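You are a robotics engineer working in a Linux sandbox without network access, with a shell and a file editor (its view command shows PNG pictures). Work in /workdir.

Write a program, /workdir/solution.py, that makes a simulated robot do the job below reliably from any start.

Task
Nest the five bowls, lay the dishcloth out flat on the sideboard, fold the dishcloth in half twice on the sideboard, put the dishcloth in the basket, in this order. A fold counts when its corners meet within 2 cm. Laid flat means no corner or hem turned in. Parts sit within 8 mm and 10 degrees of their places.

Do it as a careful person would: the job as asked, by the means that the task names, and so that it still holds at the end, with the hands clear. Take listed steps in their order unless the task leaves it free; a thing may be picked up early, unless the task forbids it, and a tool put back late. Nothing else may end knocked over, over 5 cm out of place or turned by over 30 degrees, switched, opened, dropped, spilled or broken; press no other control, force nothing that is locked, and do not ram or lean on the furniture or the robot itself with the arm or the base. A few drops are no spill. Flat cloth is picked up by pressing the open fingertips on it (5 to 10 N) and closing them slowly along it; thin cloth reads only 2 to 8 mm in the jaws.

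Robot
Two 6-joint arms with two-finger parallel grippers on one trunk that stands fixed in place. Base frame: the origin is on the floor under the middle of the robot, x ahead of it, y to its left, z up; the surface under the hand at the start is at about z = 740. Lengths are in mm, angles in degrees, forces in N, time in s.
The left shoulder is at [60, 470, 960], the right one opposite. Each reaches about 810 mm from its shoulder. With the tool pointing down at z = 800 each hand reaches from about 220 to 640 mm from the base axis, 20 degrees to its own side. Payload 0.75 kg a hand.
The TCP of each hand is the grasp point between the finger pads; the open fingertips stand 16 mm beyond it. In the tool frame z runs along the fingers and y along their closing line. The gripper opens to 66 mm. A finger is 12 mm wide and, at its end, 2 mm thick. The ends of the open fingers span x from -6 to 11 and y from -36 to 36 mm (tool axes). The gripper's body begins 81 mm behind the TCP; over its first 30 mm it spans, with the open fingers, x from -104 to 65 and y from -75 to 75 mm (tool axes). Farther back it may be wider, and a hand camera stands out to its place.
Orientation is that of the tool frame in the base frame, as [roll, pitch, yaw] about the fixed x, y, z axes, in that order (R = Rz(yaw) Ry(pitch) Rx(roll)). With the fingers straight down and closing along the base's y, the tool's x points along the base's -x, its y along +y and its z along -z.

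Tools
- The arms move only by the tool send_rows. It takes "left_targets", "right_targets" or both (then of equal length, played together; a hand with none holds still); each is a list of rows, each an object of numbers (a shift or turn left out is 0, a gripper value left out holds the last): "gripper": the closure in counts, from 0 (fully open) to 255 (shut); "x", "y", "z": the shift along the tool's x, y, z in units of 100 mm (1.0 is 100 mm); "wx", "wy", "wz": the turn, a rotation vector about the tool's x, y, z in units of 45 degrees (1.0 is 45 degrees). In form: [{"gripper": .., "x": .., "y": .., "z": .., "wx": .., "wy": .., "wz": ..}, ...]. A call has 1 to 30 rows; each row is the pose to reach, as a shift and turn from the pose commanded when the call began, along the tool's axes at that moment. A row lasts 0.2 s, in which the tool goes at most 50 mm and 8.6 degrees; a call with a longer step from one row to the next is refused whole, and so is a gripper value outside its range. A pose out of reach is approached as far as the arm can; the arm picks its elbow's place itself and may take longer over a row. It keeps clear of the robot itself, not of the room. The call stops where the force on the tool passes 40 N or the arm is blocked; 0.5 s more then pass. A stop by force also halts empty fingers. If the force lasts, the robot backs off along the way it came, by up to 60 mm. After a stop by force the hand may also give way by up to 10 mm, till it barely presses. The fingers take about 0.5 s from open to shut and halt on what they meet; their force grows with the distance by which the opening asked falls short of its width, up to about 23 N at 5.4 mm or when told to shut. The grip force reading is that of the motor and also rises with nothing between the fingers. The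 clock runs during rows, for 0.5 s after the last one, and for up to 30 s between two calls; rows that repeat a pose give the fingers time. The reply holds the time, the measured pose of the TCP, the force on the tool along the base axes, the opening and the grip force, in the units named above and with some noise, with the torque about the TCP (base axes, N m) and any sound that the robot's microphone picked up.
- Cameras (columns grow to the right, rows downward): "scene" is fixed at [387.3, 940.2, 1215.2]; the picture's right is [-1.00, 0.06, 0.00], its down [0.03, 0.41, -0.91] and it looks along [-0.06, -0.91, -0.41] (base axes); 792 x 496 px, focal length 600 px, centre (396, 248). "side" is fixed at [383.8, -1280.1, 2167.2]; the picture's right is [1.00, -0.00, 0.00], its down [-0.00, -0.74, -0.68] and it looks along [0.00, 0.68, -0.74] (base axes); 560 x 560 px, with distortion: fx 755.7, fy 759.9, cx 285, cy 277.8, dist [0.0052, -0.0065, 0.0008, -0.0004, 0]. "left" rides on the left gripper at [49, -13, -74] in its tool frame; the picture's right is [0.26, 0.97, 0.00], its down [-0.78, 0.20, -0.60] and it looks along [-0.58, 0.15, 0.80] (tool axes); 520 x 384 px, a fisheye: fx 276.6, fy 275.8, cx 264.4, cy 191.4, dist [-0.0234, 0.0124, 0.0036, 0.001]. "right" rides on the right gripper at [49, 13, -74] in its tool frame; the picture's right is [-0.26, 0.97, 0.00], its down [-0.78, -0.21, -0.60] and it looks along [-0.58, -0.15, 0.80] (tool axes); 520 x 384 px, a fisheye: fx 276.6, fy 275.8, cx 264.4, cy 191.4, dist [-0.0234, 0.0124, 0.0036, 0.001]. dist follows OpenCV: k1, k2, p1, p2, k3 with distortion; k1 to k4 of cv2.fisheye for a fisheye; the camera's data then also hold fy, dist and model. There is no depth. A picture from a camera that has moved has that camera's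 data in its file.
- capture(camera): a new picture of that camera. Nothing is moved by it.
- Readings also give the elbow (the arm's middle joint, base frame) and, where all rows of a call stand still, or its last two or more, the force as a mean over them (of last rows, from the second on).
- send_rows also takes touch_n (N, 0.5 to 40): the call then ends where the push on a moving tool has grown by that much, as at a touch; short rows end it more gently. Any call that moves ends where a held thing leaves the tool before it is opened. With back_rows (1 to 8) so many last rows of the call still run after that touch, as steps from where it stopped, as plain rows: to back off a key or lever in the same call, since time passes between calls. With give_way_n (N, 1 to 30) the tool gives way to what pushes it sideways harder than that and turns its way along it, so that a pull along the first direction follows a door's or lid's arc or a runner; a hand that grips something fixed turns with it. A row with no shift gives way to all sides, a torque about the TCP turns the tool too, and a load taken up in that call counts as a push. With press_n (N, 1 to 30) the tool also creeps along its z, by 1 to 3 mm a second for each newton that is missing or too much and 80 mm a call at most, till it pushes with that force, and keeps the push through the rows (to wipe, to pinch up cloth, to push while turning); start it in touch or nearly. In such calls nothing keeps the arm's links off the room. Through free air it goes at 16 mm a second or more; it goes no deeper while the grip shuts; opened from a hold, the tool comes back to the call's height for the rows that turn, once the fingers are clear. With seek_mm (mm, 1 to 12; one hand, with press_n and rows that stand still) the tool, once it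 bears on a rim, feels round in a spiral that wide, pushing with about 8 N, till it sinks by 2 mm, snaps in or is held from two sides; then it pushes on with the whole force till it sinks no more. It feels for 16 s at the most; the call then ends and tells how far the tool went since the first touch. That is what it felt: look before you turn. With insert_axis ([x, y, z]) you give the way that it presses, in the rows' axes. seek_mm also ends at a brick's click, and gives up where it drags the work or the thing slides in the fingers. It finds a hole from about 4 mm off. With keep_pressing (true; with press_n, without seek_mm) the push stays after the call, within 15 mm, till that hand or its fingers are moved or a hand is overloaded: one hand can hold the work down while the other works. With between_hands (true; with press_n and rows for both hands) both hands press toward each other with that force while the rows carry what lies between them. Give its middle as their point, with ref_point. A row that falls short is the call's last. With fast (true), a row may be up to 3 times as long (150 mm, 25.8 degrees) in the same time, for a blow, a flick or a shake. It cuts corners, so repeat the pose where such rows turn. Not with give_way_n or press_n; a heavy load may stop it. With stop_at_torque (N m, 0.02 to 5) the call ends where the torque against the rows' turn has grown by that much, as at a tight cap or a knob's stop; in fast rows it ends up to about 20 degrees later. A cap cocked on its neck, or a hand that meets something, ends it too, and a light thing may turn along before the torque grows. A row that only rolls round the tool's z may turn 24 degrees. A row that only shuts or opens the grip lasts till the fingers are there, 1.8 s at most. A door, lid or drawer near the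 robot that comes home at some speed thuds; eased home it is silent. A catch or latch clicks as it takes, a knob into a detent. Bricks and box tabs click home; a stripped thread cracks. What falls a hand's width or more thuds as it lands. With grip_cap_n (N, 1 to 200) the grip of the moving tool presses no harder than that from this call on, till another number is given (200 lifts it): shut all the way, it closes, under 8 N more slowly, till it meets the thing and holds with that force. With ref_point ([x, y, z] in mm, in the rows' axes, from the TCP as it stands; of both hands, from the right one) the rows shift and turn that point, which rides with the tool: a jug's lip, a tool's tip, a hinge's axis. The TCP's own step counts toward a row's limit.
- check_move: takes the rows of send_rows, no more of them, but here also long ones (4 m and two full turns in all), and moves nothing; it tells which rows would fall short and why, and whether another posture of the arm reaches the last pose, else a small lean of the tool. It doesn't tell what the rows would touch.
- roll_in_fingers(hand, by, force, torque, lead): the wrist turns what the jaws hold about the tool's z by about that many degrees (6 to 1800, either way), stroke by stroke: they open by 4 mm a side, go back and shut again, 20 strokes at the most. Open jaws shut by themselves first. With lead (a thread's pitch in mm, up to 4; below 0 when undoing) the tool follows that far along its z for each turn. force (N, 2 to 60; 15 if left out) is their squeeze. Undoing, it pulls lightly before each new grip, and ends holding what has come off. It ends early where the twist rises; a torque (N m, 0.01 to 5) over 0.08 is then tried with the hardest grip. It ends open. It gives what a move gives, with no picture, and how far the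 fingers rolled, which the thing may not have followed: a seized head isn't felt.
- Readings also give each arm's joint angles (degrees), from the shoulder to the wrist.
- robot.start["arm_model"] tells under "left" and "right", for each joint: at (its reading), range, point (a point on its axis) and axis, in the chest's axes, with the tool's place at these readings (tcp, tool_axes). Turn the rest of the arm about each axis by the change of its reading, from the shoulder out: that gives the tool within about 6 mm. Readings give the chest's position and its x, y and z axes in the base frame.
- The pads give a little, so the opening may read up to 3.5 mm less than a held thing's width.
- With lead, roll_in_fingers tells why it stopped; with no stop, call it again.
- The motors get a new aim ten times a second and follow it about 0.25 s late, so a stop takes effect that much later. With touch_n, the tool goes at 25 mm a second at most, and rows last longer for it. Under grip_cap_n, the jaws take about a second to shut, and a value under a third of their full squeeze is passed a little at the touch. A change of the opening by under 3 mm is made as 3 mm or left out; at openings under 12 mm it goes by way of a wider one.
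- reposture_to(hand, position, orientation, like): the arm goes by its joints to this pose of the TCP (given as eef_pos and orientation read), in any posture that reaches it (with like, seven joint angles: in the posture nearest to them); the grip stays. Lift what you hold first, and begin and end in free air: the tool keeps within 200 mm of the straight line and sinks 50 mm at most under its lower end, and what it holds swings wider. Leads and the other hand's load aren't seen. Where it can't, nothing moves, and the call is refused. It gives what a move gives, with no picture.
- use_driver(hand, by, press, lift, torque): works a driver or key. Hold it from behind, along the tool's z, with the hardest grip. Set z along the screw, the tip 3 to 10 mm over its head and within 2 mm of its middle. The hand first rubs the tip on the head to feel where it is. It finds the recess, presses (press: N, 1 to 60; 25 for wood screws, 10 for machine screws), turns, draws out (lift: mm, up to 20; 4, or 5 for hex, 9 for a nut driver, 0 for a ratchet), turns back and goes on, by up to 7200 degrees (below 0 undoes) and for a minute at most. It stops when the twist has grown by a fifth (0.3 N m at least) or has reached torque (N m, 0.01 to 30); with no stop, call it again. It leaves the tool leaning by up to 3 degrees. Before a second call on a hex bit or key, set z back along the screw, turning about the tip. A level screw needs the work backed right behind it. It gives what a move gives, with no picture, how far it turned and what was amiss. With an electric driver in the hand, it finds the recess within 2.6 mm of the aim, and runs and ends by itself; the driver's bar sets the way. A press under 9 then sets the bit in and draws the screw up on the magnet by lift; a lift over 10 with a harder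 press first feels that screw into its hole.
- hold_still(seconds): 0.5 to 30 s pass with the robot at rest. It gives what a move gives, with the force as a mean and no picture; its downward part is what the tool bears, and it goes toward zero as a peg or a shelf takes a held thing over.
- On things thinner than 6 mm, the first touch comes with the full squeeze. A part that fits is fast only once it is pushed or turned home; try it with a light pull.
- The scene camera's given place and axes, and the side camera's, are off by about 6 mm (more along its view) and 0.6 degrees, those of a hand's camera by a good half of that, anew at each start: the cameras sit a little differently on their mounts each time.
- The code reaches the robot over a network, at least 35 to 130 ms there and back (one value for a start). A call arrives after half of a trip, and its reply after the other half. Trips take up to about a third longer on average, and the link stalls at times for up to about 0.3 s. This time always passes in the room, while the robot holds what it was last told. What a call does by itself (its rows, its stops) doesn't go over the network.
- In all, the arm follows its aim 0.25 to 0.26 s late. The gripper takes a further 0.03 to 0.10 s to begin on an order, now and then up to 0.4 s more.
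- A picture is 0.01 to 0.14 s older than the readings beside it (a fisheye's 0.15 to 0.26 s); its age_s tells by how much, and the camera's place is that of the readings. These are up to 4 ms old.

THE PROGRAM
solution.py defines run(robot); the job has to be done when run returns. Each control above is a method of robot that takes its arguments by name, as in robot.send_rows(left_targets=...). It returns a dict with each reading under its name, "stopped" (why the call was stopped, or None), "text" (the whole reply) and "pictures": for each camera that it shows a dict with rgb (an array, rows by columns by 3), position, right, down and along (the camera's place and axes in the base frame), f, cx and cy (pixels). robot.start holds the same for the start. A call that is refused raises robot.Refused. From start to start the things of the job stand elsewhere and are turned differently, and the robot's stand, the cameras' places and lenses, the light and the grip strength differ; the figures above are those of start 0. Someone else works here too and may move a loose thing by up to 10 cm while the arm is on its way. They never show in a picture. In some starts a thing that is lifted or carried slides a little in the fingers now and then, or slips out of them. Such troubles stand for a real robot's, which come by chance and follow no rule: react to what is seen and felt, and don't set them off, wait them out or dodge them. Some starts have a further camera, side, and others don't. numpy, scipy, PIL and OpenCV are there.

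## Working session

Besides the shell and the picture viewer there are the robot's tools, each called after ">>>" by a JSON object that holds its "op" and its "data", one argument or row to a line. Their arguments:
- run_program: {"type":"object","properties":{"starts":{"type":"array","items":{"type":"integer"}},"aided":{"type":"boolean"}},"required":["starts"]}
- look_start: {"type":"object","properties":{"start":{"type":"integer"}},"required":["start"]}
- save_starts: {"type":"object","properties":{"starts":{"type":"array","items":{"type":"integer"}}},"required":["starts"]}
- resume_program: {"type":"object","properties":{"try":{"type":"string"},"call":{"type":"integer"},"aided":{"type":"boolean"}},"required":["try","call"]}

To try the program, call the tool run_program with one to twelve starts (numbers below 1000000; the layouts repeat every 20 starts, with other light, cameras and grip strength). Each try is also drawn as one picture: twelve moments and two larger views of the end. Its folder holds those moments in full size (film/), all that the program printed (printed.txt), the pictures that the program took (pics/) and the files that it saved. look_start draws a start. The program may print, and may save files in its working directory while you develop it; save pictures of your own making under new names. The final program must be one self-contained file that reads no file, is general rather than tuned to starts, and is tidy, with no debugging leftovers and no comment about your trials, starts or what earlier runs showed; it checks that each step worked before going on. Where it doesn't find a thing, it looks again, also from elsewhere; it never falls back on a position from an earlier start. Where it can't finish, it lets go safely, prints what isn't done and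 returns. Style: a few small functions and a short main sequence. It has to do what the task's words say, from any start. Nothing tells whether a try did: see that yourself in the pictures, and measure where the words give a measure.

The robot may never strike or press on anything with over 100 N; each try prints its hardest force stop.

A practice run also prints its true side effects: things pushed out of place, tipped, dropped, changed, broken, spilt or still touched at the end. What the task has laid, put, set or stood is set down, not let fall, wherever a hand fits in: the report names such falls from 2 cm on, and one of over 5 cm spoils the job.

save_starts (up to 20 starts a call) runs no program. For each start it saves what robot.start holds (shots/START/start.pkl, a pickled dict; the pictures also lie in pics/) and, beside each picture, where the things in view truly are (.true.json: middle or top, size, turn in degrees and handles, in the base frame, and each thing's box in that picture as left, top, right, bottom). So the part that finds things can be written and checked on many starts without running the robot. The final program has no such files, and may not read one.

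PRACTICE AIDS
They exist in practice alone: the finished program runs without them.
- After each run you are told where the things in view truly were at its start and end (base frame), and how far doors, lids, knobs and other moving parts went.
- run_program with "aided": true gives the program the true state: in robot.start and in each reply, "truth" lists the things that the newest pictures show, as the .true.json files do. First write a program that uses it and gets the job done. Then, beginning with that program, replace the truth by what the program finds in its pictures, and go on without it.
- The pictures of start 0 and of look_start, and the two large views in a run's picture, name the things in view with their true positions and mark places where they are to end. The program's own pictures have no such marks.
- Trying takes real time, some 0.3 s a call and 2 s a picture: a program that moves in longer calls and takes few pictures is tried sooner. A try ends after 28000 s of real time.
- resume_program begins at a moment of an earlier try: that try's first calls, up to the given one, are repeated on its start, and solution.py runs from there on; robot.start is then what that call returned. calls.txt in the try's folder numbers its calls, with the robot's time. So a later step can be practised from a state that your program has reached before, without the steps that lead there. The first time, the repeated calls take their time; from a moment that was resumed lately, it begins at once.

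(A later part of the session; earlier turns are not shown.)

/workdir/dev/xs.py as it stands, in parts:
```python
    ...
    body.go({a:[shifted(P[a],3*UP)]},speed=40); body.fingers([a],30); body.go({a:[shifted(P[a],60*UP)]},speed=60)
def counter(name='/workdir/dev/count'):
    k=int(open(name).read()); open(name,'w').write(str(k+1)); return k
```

View /workdir/v/a.jpg

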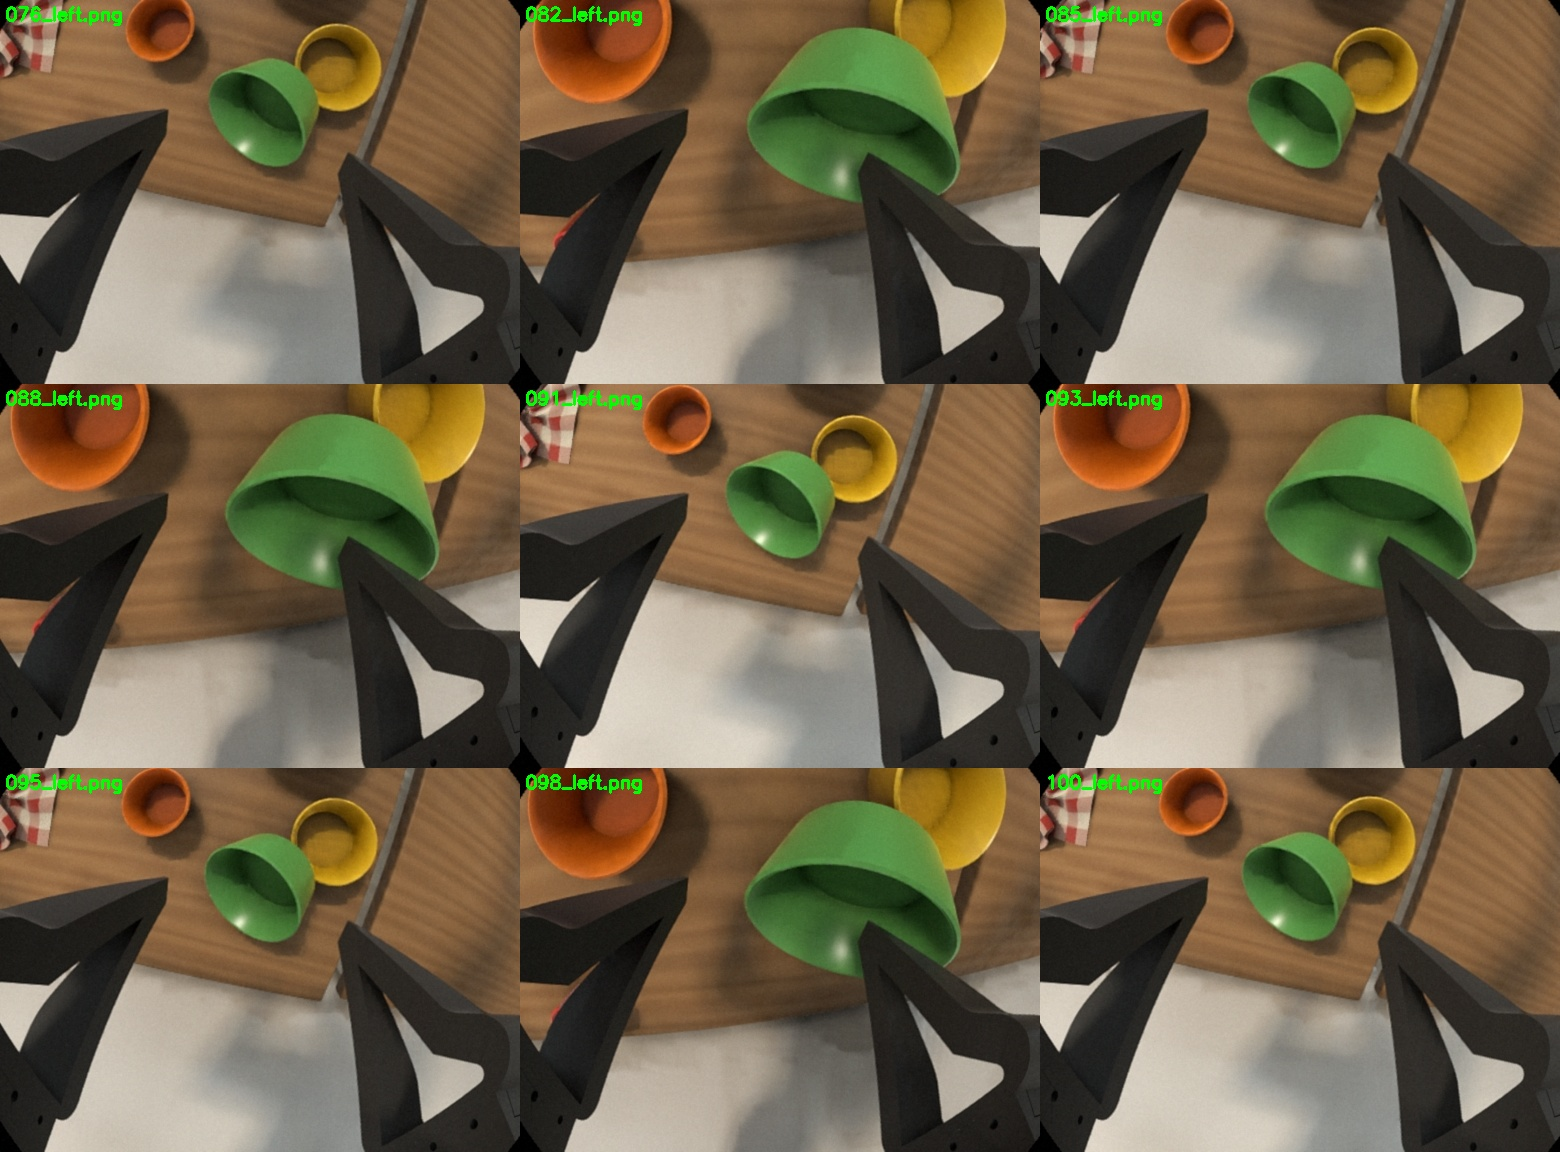

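View /workdir/v/b.jpg

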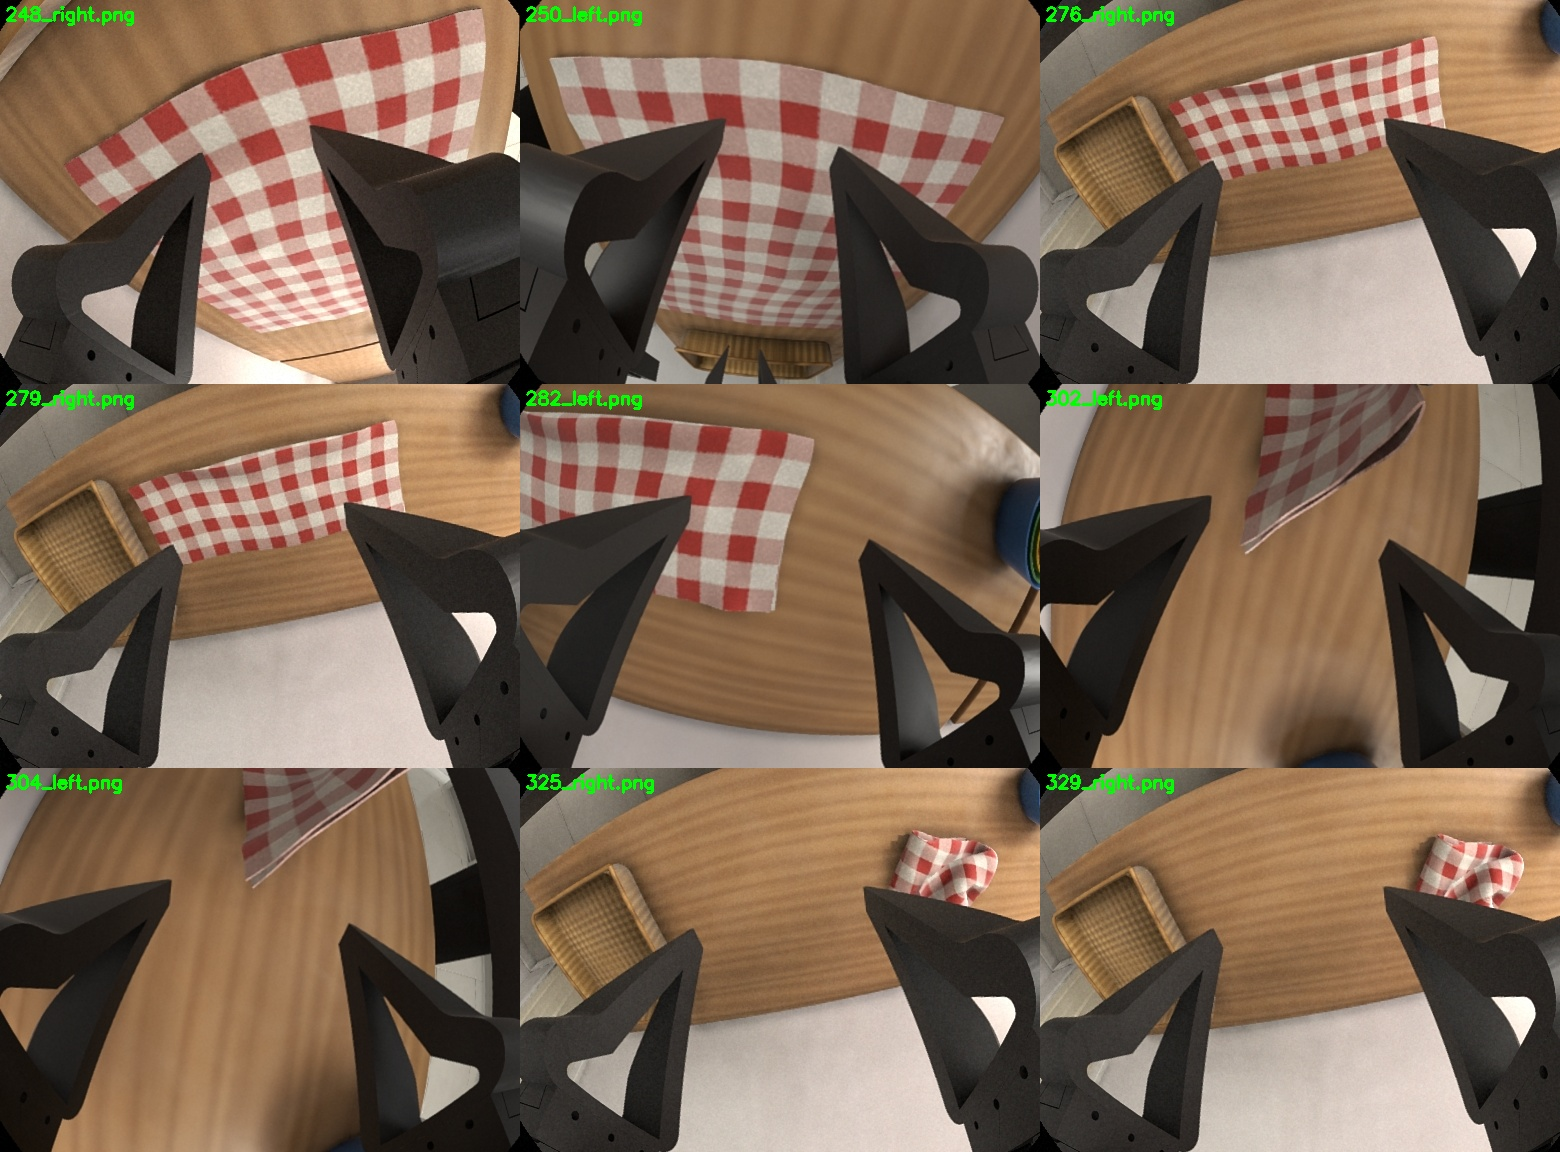

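```bash
cd /workdir; python3 - <<'E'
import cv2,numpy as np,glob,os
ims=[]
for s in (245,248,251,252,243,253):
    fs=sorted(f for f in glob.glob('runs/107_start%d/pics/*.png'%s) if 'scene' not in f and 'side' not in f)
    row=[]
    for f in (fs[-2],fs[-1]):
        a=cv2.imread(f); a=a[10:290,110:430]
        row.append(cv2.putText(cv2.resize(a,None,fx=1.25,fy=1.25,interpolation=cv2.INTER_CUBIC),str(s)+' '+os.path.basename(f),(5,20),0,0.6,(0,255,0),2))
    ims.append(np.hstack(row))
cv2.imwrite('v/a.jpg',np.vstack([np.hstack(ims[i:i+2]) for i in (0,2,4)]))
E
python3 dev/shear.py 106; cut -c1-60 runs/107_start254/calls.txt | tail -32 | awk '{printf "%s; ", $0}'; sed -n '/^def carry/,/^def [a-z_]*(/p;/^def let_go/,/^$/p' solution.py; cat src/7_main.py
```

```text
224 fol  4 rai 10 in 10 spr  7 tur 10 low  7,5 rfr  9 pin  9 out  6,2 dab  5,-1/4 sli  6,-1/3 bea 10,-5 dow 11,-6 fre  8,0 str  8,2 dab  6,0/9
229 fol  3 rai  9 in  8 spr  6 tur  7 low  6,4 rfr  6 pin  6 out  8,4 dab  9,1/3 sli  9,3/3 bea  5,-3 dow  8,-8 fre  7,-1 str  8,-1 dab 10,-2/2
231 fol  2 rai  7 in 10 spr  7 tur  8 low  7,3 rfr  7 pin  7 out 11,2 dab 16,0/-4 sli 15,5/-3 bea -1,2 dow  0,0 fre  8,2 str  9,4 dab 10,4/0
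232 fol  4 rai 12 in 12 spr  9 tur 10 low  8,4 rfr  8 pin  8 out 10,3 dab  9,-1/5 sli 10,-1/4 bea  4,-4 dow  5,-4 fre 12,0 str  0,4 dab  3,2/2
234 fol -0 rai  7 in  6 spr  7 tur  7 low  6,4 rfr  6 pin  6 out  8,3 dab  8,1/3 sli  9,3/2 bea  8,-9 dow  8,-10 fre  1,-9 str  3,-11 dab  4,-10/3
236 fol  3 rai  8 in  9 spr  8 tur  8 low  7,2 rfr  6 pin  6 out  9,3 dab  9,-2/3 sli  9,0/2 bea  7,-7 dow  8,-8 fre  2,-6 str  6,-6 dab  6,-6/2
237 fol  2 rai  5 in  7 spr  4 tur  5 low  4,4 rfr  5 pin  5 out  5,0 dab  6,-2/10 sli  5,-2/7 bea  7,-9 dow  7,-8 fre  8,1 str  8,7 dab  9,6/2
238 fol  2 rai  9 in  9 spr  5 tur  7 low  5,4 rfr  5 pin  5 out  6,4 dab  9,2/-3 sli 10,3/-3 bea  7,-7 dow  6,-10 fre  6,-6 str  2,-12 dab  3,-12/-2
239 fol  1 rai  7 in  7 spr  4 tur  5 low  4,4 rfr  5 pin  4 out  5,3 dab  8,1/0 sli  9,4/-1 bea  7,-9 dow  6,-10 fre  9,-4 str  8,-5 dab  8,-4/7
240 fol  2 rai  7 in  6 spr  4 tur  4 low  3,2 rfr  4 pin  4 out  6,0 dab 10,-2/5 sli 11,0/4 bea  8,-10 dow  8,-10 fre  6,-13 str  7,-12 dab  7,-12/4
241 fol  3 rai 75 in 76 spr -14 tur - low - rfr - pin - out 18,-60 dab 23,-62/-14 sli 37,53/83 bea - dow - fre - str - dab -
242 fol  2 rai  7 in  8 spr  4 tur  6 low  4,3 rfr  2 pin  4 out  6,2 dab  9,-2/6 sli  8,0/6 bea  5,-5 dow  7,-9 fre 10,-1 str 13,-2 dab 14,-2/4
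259 388.9 s send_rows; 260 389.9 s send_rows; 261 390.9 s send_rows; 262 394.9 s send_rows; 263 395.1 s capture; 264 396.8 s send_rows; 265 396.9 s capture; 266 398.6 s send_rows; 267 400.6 s send_rows; 268 401.6 s send_rows; 269 403.8 s send_rows; 270 405.3 s send_rows; 271 406.8 s send_rows; 272 408.2 s send_rows; 273 409.6 s send_rows; 274 411.0 s send_rows; 275 412.8 s send_rows; 276 414.7 s send_rows; 277 416.4 s send_rows; 278 430.3 s send_rows; 279 431.3 s send_rows; 280 433.2 s send_rows; 281 434.4 s send_rows; 282 436.3 s send_rows; 283 442.8 s send_rows; 284 442.9 s capture; 285 444.0 s send_rows; 286 444.8 s send_rows; 287 446.1 s send_rows; 288 446.2 s capture; 289 447.4 s send_rows; 290 448.2 s send_rows; def carry(body, stations, speed=70, tolerance=None, needed=None):
    """Take what the hands hold through the stations, each a pose for every hand; the needed must hold on."""
    for station in stations:
        routes = {arm: [pose] for arm, pose in station.items()}
        for _ in range(3):
            arrived = body.move(routes, speed, rest=int(station is stations[-1]))
            if not all(arm.holding for arm in needed or station):
                raise Mishap("the fingers lost their hold")
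            if arrived:
                break
        else:
            raise Mishap("an arm was stopped on its way")
    if tolerance:
        body.go(routes, tolerance=tolerance)


def let_go(body, arms):
def let_go(body, arms):
    """Set down whatever these hands hold, open them and raise them clear."""
    holding = [arm for arm in arms if arm.holding]
    if holding:
        body.move({arm: [(at(arm.pose[0], 18), arm.pose[1])] for arm in holding}, speed=60, touch_n=10)
        body.fingers(holding, 18)
    body.move({arm: [(at(arm.pose[0], max(85, arm.pose[0][2] - TOP)), arm.pose[1])] for arm in arms}, speed=70)
    body.fingers(arms, OPEN)



# ---------------------------------------------------------------- the job

def get_ready(body):
    for arm in body.arms:
        body.begin(arm)
    calibrate(body)
    trace([arm.offset.round(1).tolist() for arm in body.arms], round(body.front, 1), round(body.wall, 1))


def persist(body, step):
    """Make a step; after a mishap let go and make it anew, three times at most."""
    for _ in range(2):
        try:
            return step(body)
        except Mishap as why:
            trace("MISHAP", why)
            let_go(body, body.arms)
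    return step(body)


def run(robot):
    body = Body(robot)
    steps = {get_ready: "find the sideboard and the bowls", nest_bowls: "nest the bowls",
             make_room: "make room for the dishcloth", lay_flat_and_fold: "lay it flat and fold it in half",
             fold_again: "fold it in half again", put_in_basket: "put it in the basket"}
    try:
        for step in list(steps):
            persist(body, step)
            del steps[step]
    except (Unfinished, robot.Refused) as why:
        trace("UNFINISHED", why)
        print(f"Stopped, as {why}. Not done: {'; '.join(steps.values())}.")
    let_go(body, body.arms)
```

View /workdir/v/a.jpg

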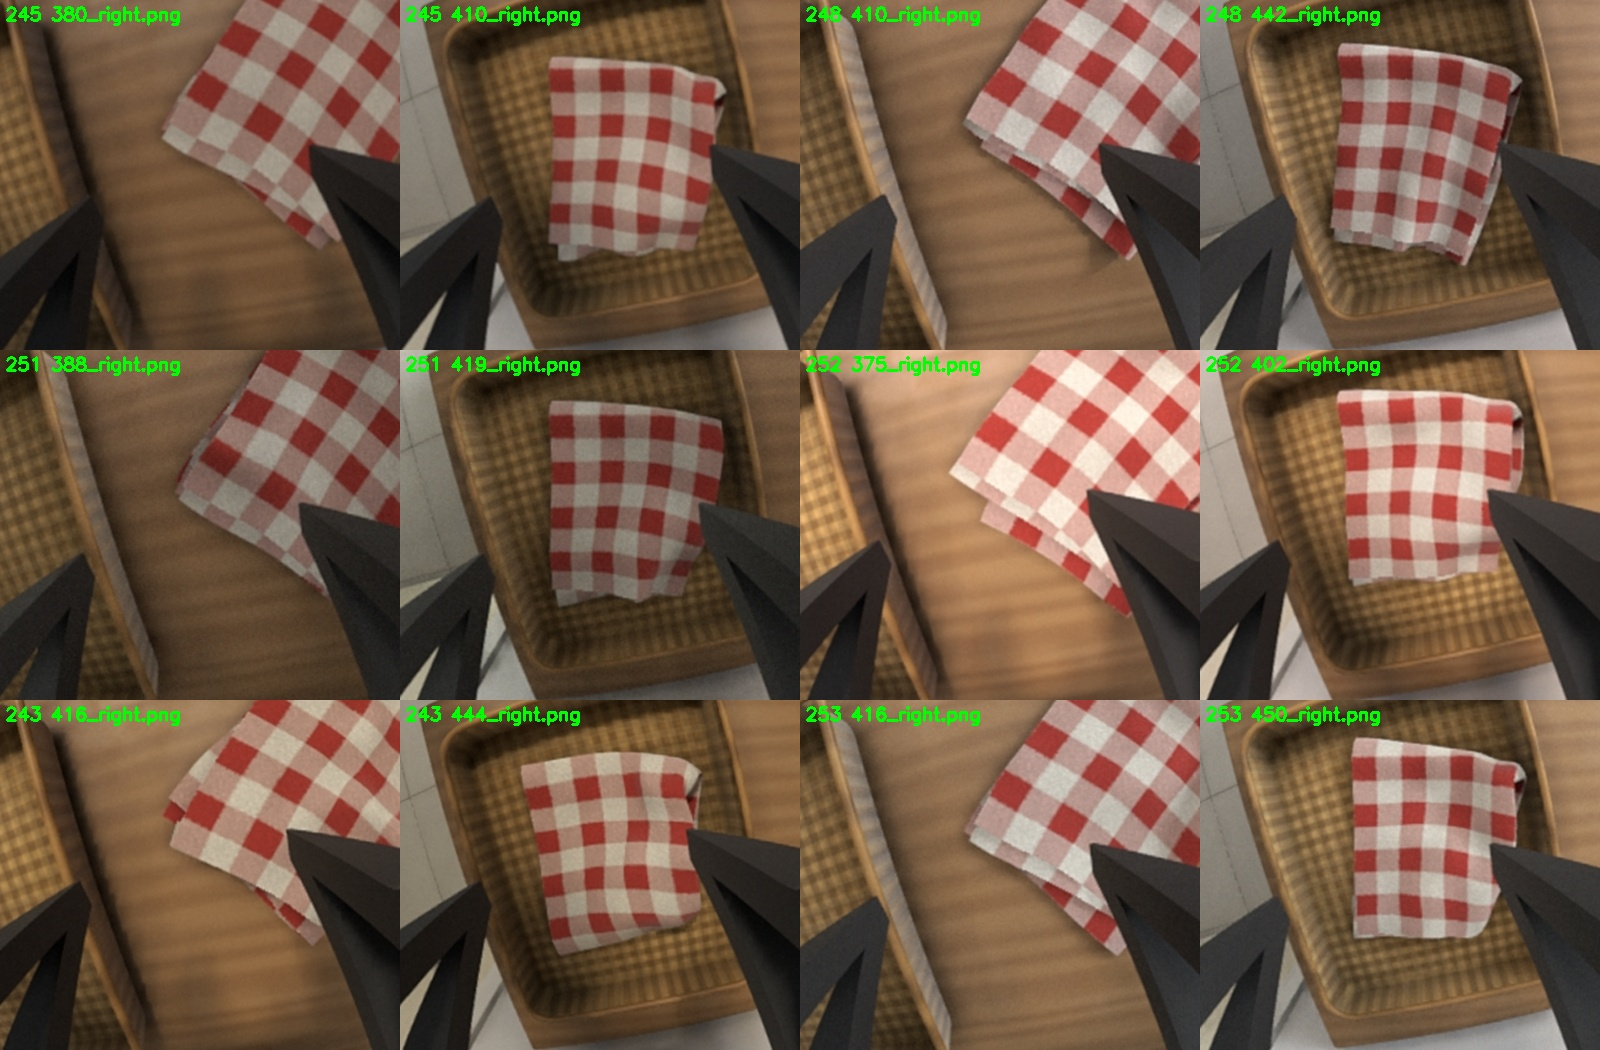

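```bash
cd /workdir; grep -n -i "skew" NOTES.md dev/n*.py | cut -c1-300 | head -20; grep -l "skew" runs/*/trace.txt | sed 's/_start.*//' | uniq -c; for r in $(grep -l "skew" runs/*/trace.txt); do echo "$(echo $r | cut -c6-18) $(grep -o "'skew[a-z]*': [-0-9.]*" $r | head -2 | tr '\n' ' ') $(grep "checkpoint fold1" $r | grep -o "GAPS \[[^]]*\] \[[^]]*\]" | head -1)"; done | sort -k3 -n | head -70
```

```text
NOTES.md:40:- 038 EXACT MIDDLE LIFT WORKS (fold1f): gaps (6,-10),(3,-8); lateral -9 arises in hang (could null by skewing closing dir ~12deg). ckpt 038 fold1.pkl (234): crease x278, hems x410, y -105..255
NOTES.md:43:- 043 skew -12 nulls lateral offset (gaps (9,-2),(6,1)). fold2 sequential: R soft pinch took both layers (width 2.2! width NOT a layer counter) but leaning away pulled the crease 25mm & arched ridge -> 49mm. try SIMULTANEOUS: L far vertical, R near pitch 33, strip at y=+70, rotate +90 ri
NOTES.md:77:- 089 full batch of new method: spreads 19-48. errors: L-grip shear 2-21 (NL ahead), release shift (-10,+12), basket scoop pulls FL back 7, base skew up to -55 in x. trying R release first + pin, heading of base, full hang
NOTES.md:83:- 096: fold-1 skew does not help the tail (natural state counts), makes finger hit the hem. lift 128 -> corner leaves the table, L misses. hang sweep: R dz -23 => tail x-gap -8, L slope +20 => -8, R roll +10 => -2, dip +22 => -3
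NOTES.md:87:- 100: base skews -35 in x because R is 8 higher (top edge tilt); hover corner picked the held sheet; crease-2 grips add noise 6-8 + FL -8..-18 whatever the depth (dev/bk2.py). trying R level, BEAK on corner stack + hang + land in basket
dev/n11.py:2:def spatula(arm,point,skew,dip,roll,width):
dev/n11.py:4:    heading=-arm.side*(90+skew)
dev/n12.py:2:def spatula(arm,point,skew,dip,width,over=0.0):
dev/n12.py:4:    heading=-arm.side*(90+skew)
dev/n13.py:2:def spatula(arm,point,skew,dip,width,over=0.0):
dev/n13.py:4:    heading=-arm.side*(90+skew)
dev/n22.py:3:    V.update(high=k//6%2,hang=3,roll=-3,force=8,steps=(33,25,16,8),skew=(7,-3,-13)[k%3],lifts=5+k//3%2,shots=(),deep=20,low=4,lean=45,open=40,back=30)
dev/n22.py:4:    trace('V',dict(high=V['high'],skew=V['skew'],lifts=V['lifts']))
dev/n4.py:30:    test('skewL-10',pointing(-10,33,-10),pointing(0))
dev/n4.py:31:    test('skewL+10',pointing(10,33,10),pointing(0))
dev/n4.py:32:    test('skewR-10',pointing(0,33,0),pointing(-10))
dev/n4.py:33:    test('skewR+10',pointing(0,33,0),pointing(10))
      1 runs/074
      1 runs/075
     12 runs/096
096_start122/ 'skew': -13  GAPS [-3, -8, 2] [1, -6, 1]
096_start125/ 'skew': -13  GAPS [2, -10, 2] [0, -7, 1]
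096_start128/ 'skew': -13  GAPS [9, -11, 2] [8, -9, 2]
096_start131/ 'skew': -13  GAPS [-1, -9, 3] [1, -5, 1]
096_start121/ 'skew': -3  GAPS [-3, -5, 2] [1, -3, 2]
096_start124/ 'skew': -3  GAPS [-3, -6, 2] [0, 0, 2]
096_start127/ 'skew': -3  GAPS [-1, -5, 2] [4, -2, 2]
096_start130/ 'skew': -3  GAPS [-1, -3, 2] [9, 0, 1]
074_start0/tr  
075_start0/tr  
096_start120/ 'skew': 7  GAPS [0, -3, 2] [1, 0, 2]
096_start123/ 'skew': 7  GAPS [1, -2, 2] [2, 0, 2]
096_start126/ 'skew': 7  GAPS [1, -3, 2] [4, 3, 1]
096_start129/ 'skew': 7  GAPS [0, -3, 2] [6, 2, 1]
```

```bash
cd /workdir; ls runs/107_start245; python3 dev/shear.py 104 | cut -c1-200; python3 - <<'E'
import cv2,numpy as np,glob,os,json
def load(f):
    j=json.load(open(f[:-3]+'json')); return cv2.imread(f),j
def ortho(f,c,ang,z,half=55,s=3.4):
    a,j=load(f); n=int(2*half*s); u=(np.arange(n)-n/2)/s
    U,V=np.meshgrid(u,-u); ca,sa=np.cos(np.radians(ang)),np.sin(np.radians(ang))
    P=np.stack([c[0]+U*ca-V*sa,c[1]+U*sa+V*ca,np.full_like(U,z)],-1)-j['position']
    Q=P@np.array([j['right'],j['down'],j['along']]).T
    r=np.hypot(Q[...,0],Q[...,1]); th=np.arctan2(r,Q[...,2]); k=j['dist']; td=th*(1+k[0]*th**2+k[1]*th**4+k[2]*th**6+k[3]*th**8)
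    return cv2.remap(a,(j['cx']+j['f']*td*Q[...,0]/r).astype('f4'),(j['cy']+j['fy']*td*Q[...,1]/r).astype('f4'),cv2.INTER_CUBIC)
ims=[]
for s in (245,248,251,250,244,243,247,253):
    fs=sorted(f for f in glob.glob('runs/107_start%d/pics/*.png'%s) if 'scene' not in f and 'side' not in f)
    a=ortho(fs[-2],(410,-160),-48,744,70,2.7); b=ortho(fs[-1],(480,-395),0,750,70,2.7)
    ims.append(cv2.putText(np.hstack([a,b]),str(s),(5,20),0,0.6,(0,255,0),2))
cv2.imwrite('v/a.jpg',np.vstack([np.hstack(ims[i:i+2]) for i in (0,2,4,6)]))
E
```

```text
calls.txt
film
film.png
pics
printed.txt
solution.py
212 fol  2 rai  9 in  9 spr  7 tur  8 low  6,4 rfr  6 pin  6 out  6,4 dab  8,2/5 sli  7,5/6 bea  7,-6 dow  6,-8 fre  4,-9 str  4,-7 dab  4,-9/4
213 fol  4 rai  9 in 10 spr  6 tur  9 low  7,4 rfr  7 pin  8 out  5,9 dab -0,1/4 sli -1,-1/3 bea -0,-5 dow  1,-7 fre  6,-4 str 10,2 dab  9,0/8
214 fol  3 rai  8 in  7 spr  4 tur  5 low  5,2 rfr  5 pin  6 out  9,-2 dab  7,-2/2 sli  8,0/1 bea  5,-8 dow  6,-9 fre  6,-7 str 11,-1 dab 10,-3/1
215 fol  3 rai  9 in  9 spr  7 tur  8 low  5,4 rfr  6 pin  6 out  9,1 dab 10,0/1 sli 10,2/1 bea  5,-7 dow  6,-7 fre 11,-4 str 11,-6 dab 12,-5/2
216 fol  3 rai  8 in  8 spr  5 tur  7 low  6,3 rfr  6 pin  6 out  8,2 dab  7,1/2 sli  8,3/2 bea  5,-3 dow  5,-5 fre  5,2 str  6,0 dab  6,0/2
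217 fol  3 rai 12 in  9 spr  6 tur  9 low  7,5 rfr  7 pin  7 out 12,5 dab 13,5/2 sli 13,8/1 bea  5,-3 dow  8,-4 fre 16,0 str 18,-1 dab 19,-2/7
218 fol -8 rai 24 in 25 spr 17 tur 24 low 18,12 rfr 17 pin 18 out 20,3 dab 16,-1/-17 sli 25,8/-18 bea 11,-12 dow 10,-11 fre 10,-8 str 22,-4 dab 24,-2/-19
219 fol  2 rai 10 in  7 spr  4 tur  5 low - rfr - pin - out - dab - sli - bea - dow - fre - str - dab -
220 fol  2 rai  7 in  7 spr  4 tur  5 low  4,3 rfr  4 pin  5 out  4,-1 dab  6,-2/6 sli  9,4/6 bea  9,-8 dow 10,-12 fre  3,-11 str 10,-2 dab 11,-6/2
221 fol  1 rai 10 in 10 spr  6 tur 10 low  7,6 rfr  8 pin  8 out  7,2 dab  7,3/1 sli  7,3/1 bea  4,-1 dow  6,-7 fre 10,1 str 12,2 dab 11,3/7
222 fol  1 rai 10 in  9 spr  8 tur 10 low  7,7 rfr  6 pin  7 out  9,6 dab  9,5/4 sli  8,5/4 bea  3,-3 dow  4,-3 fre 11,2 str 12,2 dab 12,2/1
223 fol  3 rai  8 in  7 spr  4 tur  5 low  4,2 rfr  6 pin  5 out  7,2 dab  8,1/3 sli  8,2/2 bea -1,1 dow -2,0 fre  2,8 str  8,4 dab  9,4/2
```

View /workdir/v/a.jpg

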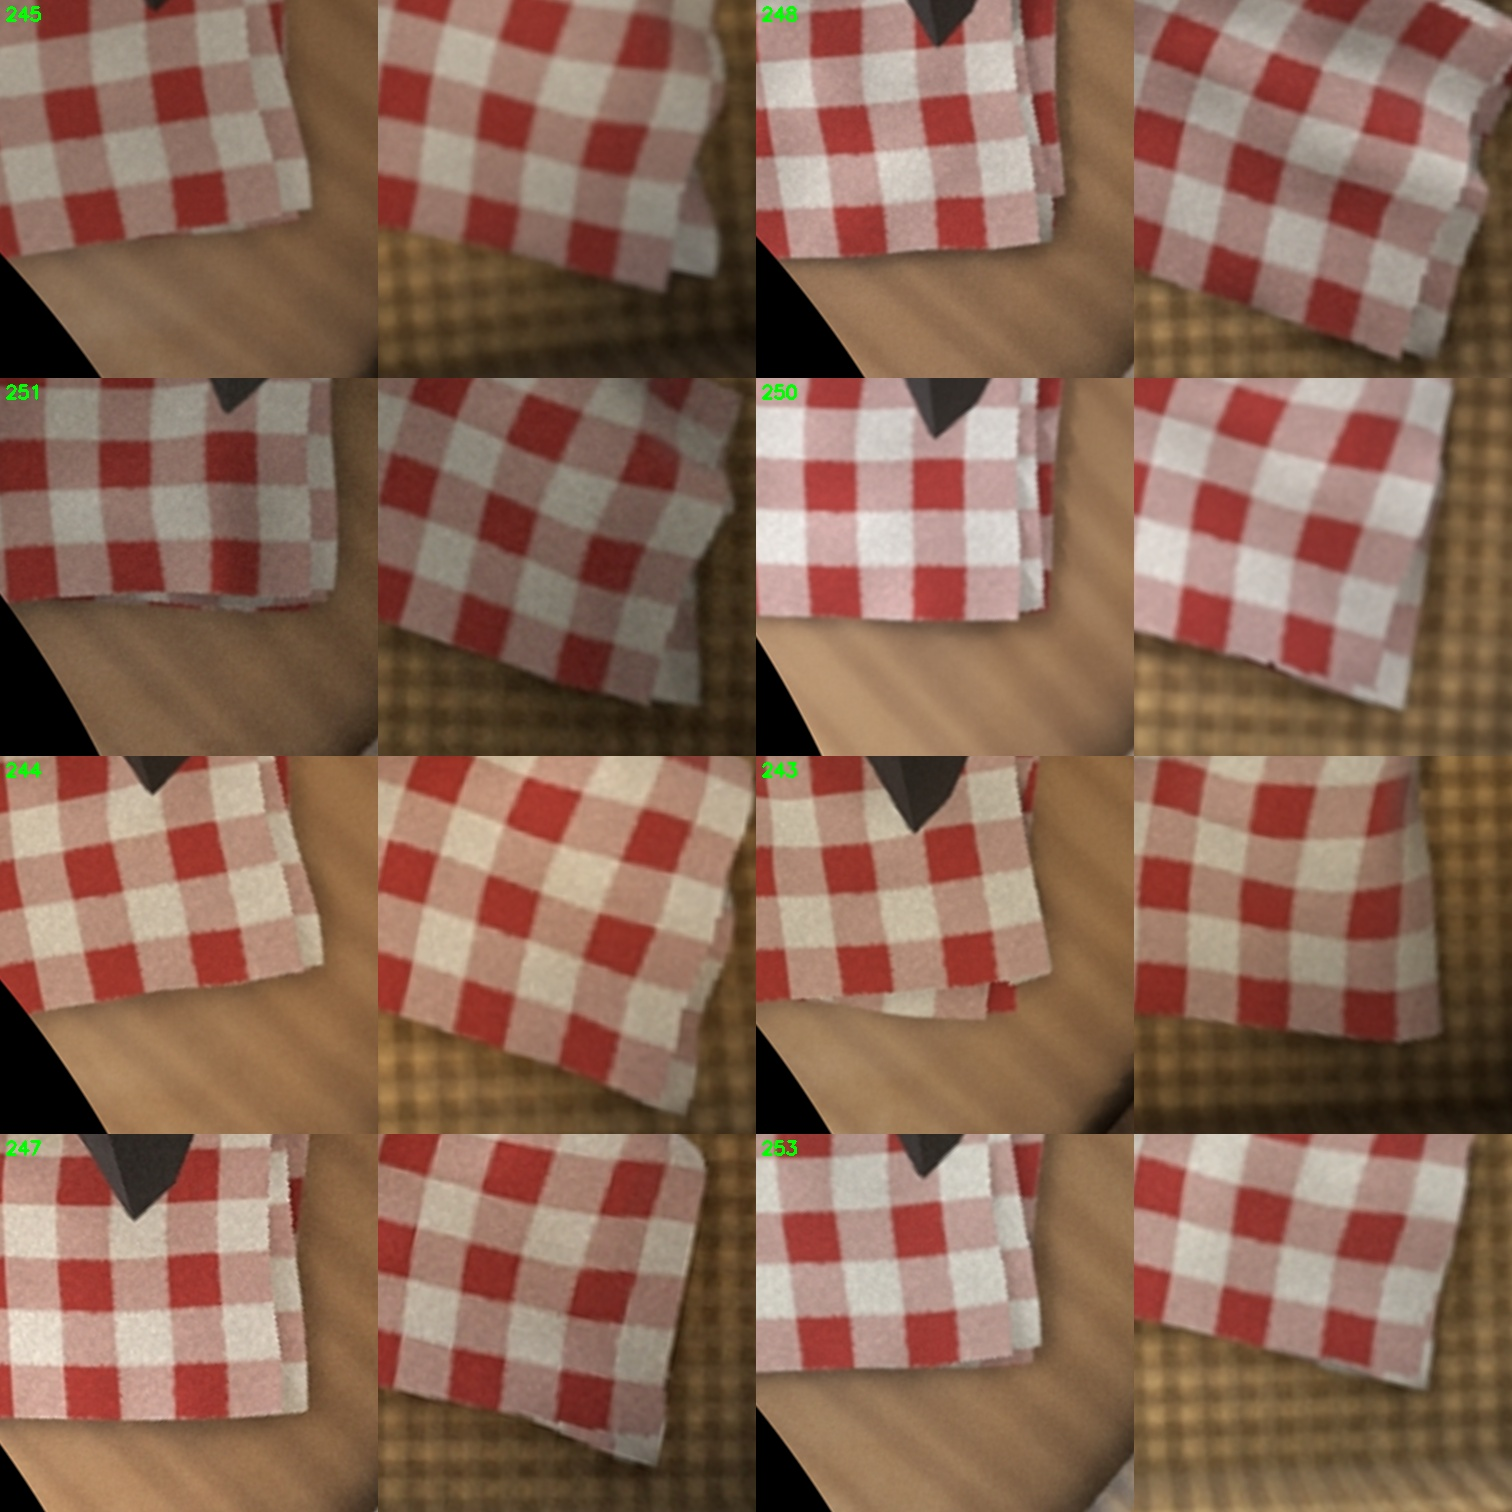

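```bash
cd /workdir; cat > dev/ortho.py <<'E'
import cv2,numpy as np,glob,os,json
def load(f):
    j=json.load(open(f[:-3]+'json')); return cv2.imread(f),j
def ortho(f,c,ang,z,half=55,s=3.4):
    a,j=load(f); n=int(2*half*s); u=(np.arange(n)-n/2)/s
    U,V=np.meshgrid(u,-u); ca,sa=np.cos(np.radians(ang)),np.sin(np.radians(ang))
    P=np.stack([c[0]+U*ca-V*sa,c[1]+U*sa+V*ca,np.full_like(U,z)],-1)-j['position']
    Q=P@np.array([j['right'],j['down'],j['along']]).T
    r=np.hypot(Q[...,0],Q[...,1]); th=np.arctan2(r,Q[...,2]); k=j['dist']; td=th*(1+k[0]*th**2+k[1]*th**4+k[2]*th**6+k[3]*th**8)
    return cv2.remap(a,(j['cx']+j['f']*td*Q[...,0]/r).astype('f4'),(j['cy']+j['fy']*td*Q[...,1]/r).astype('f4'),cv2.INTER_CUBIC)
def hands(r): return sorted(f for f in glob.glob('/workdir/runs/%s/pics/*.png'%r) if 'scene' not in f and 'side' not in f)
E
python3 - <<'E'
import sys; sys.path.insert(0,'/workdir/dev')
from ortho import *
rows=[]
for s in (248,252,243):
    fs=hands('107_start%d'%s); print(s,[os.path.basename(f)[:-4] for f in fs[-16:]])
    li=max(i for i,f in enumerate(fs) if 'left' in f)
    strip=[f for f in fs[:li] if 'right' in f][-1]
    t=lambda a,f: cv2.putText(cv2.resize(a,(384,384)),str(s)+' '+os.path.basename(f),(5,20),0,0.6,(0,255,0),2)
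    rows.append(np.hstack([t(ortho(strip,(410,-50),0,744,200,1),strip),t(cv2.imread(fs[li])[:,60:444],fs[li]),t(ortho(fs[li+1],(410,20),0,744,125,1.6),fs[li+1]),t(ortho(fs[-3],(410,-90),0,744,125,1.6),fs[-3])]))
cv2.imwrite('/workdir/v/a.jpg',np.vstack(rows))
E
```

```text
248 ['268_right', '270_left', '294_right', '296_right', '299_left', '316_left', '319_left', '348_left', '353_left', '360_left', '395_right', '397_right', '399_right', '408_right', '410_right', '442_right']
252 ['243_right', '245_right', '247_left', '269_right', '271_right', '274_left', '293_left', '296_left', '324_left', '329_left', '361_right', '363_right', '365_right', '373_right', '375_right', '402_right']
243 ['256_right', '258_left', '285_right', '287_right', '290_left', '315_left', '317_left', '349_left', '357_left', '366_left', '401_right', '403_right', '405_right', '413_right', '416_right', '444_right']
```

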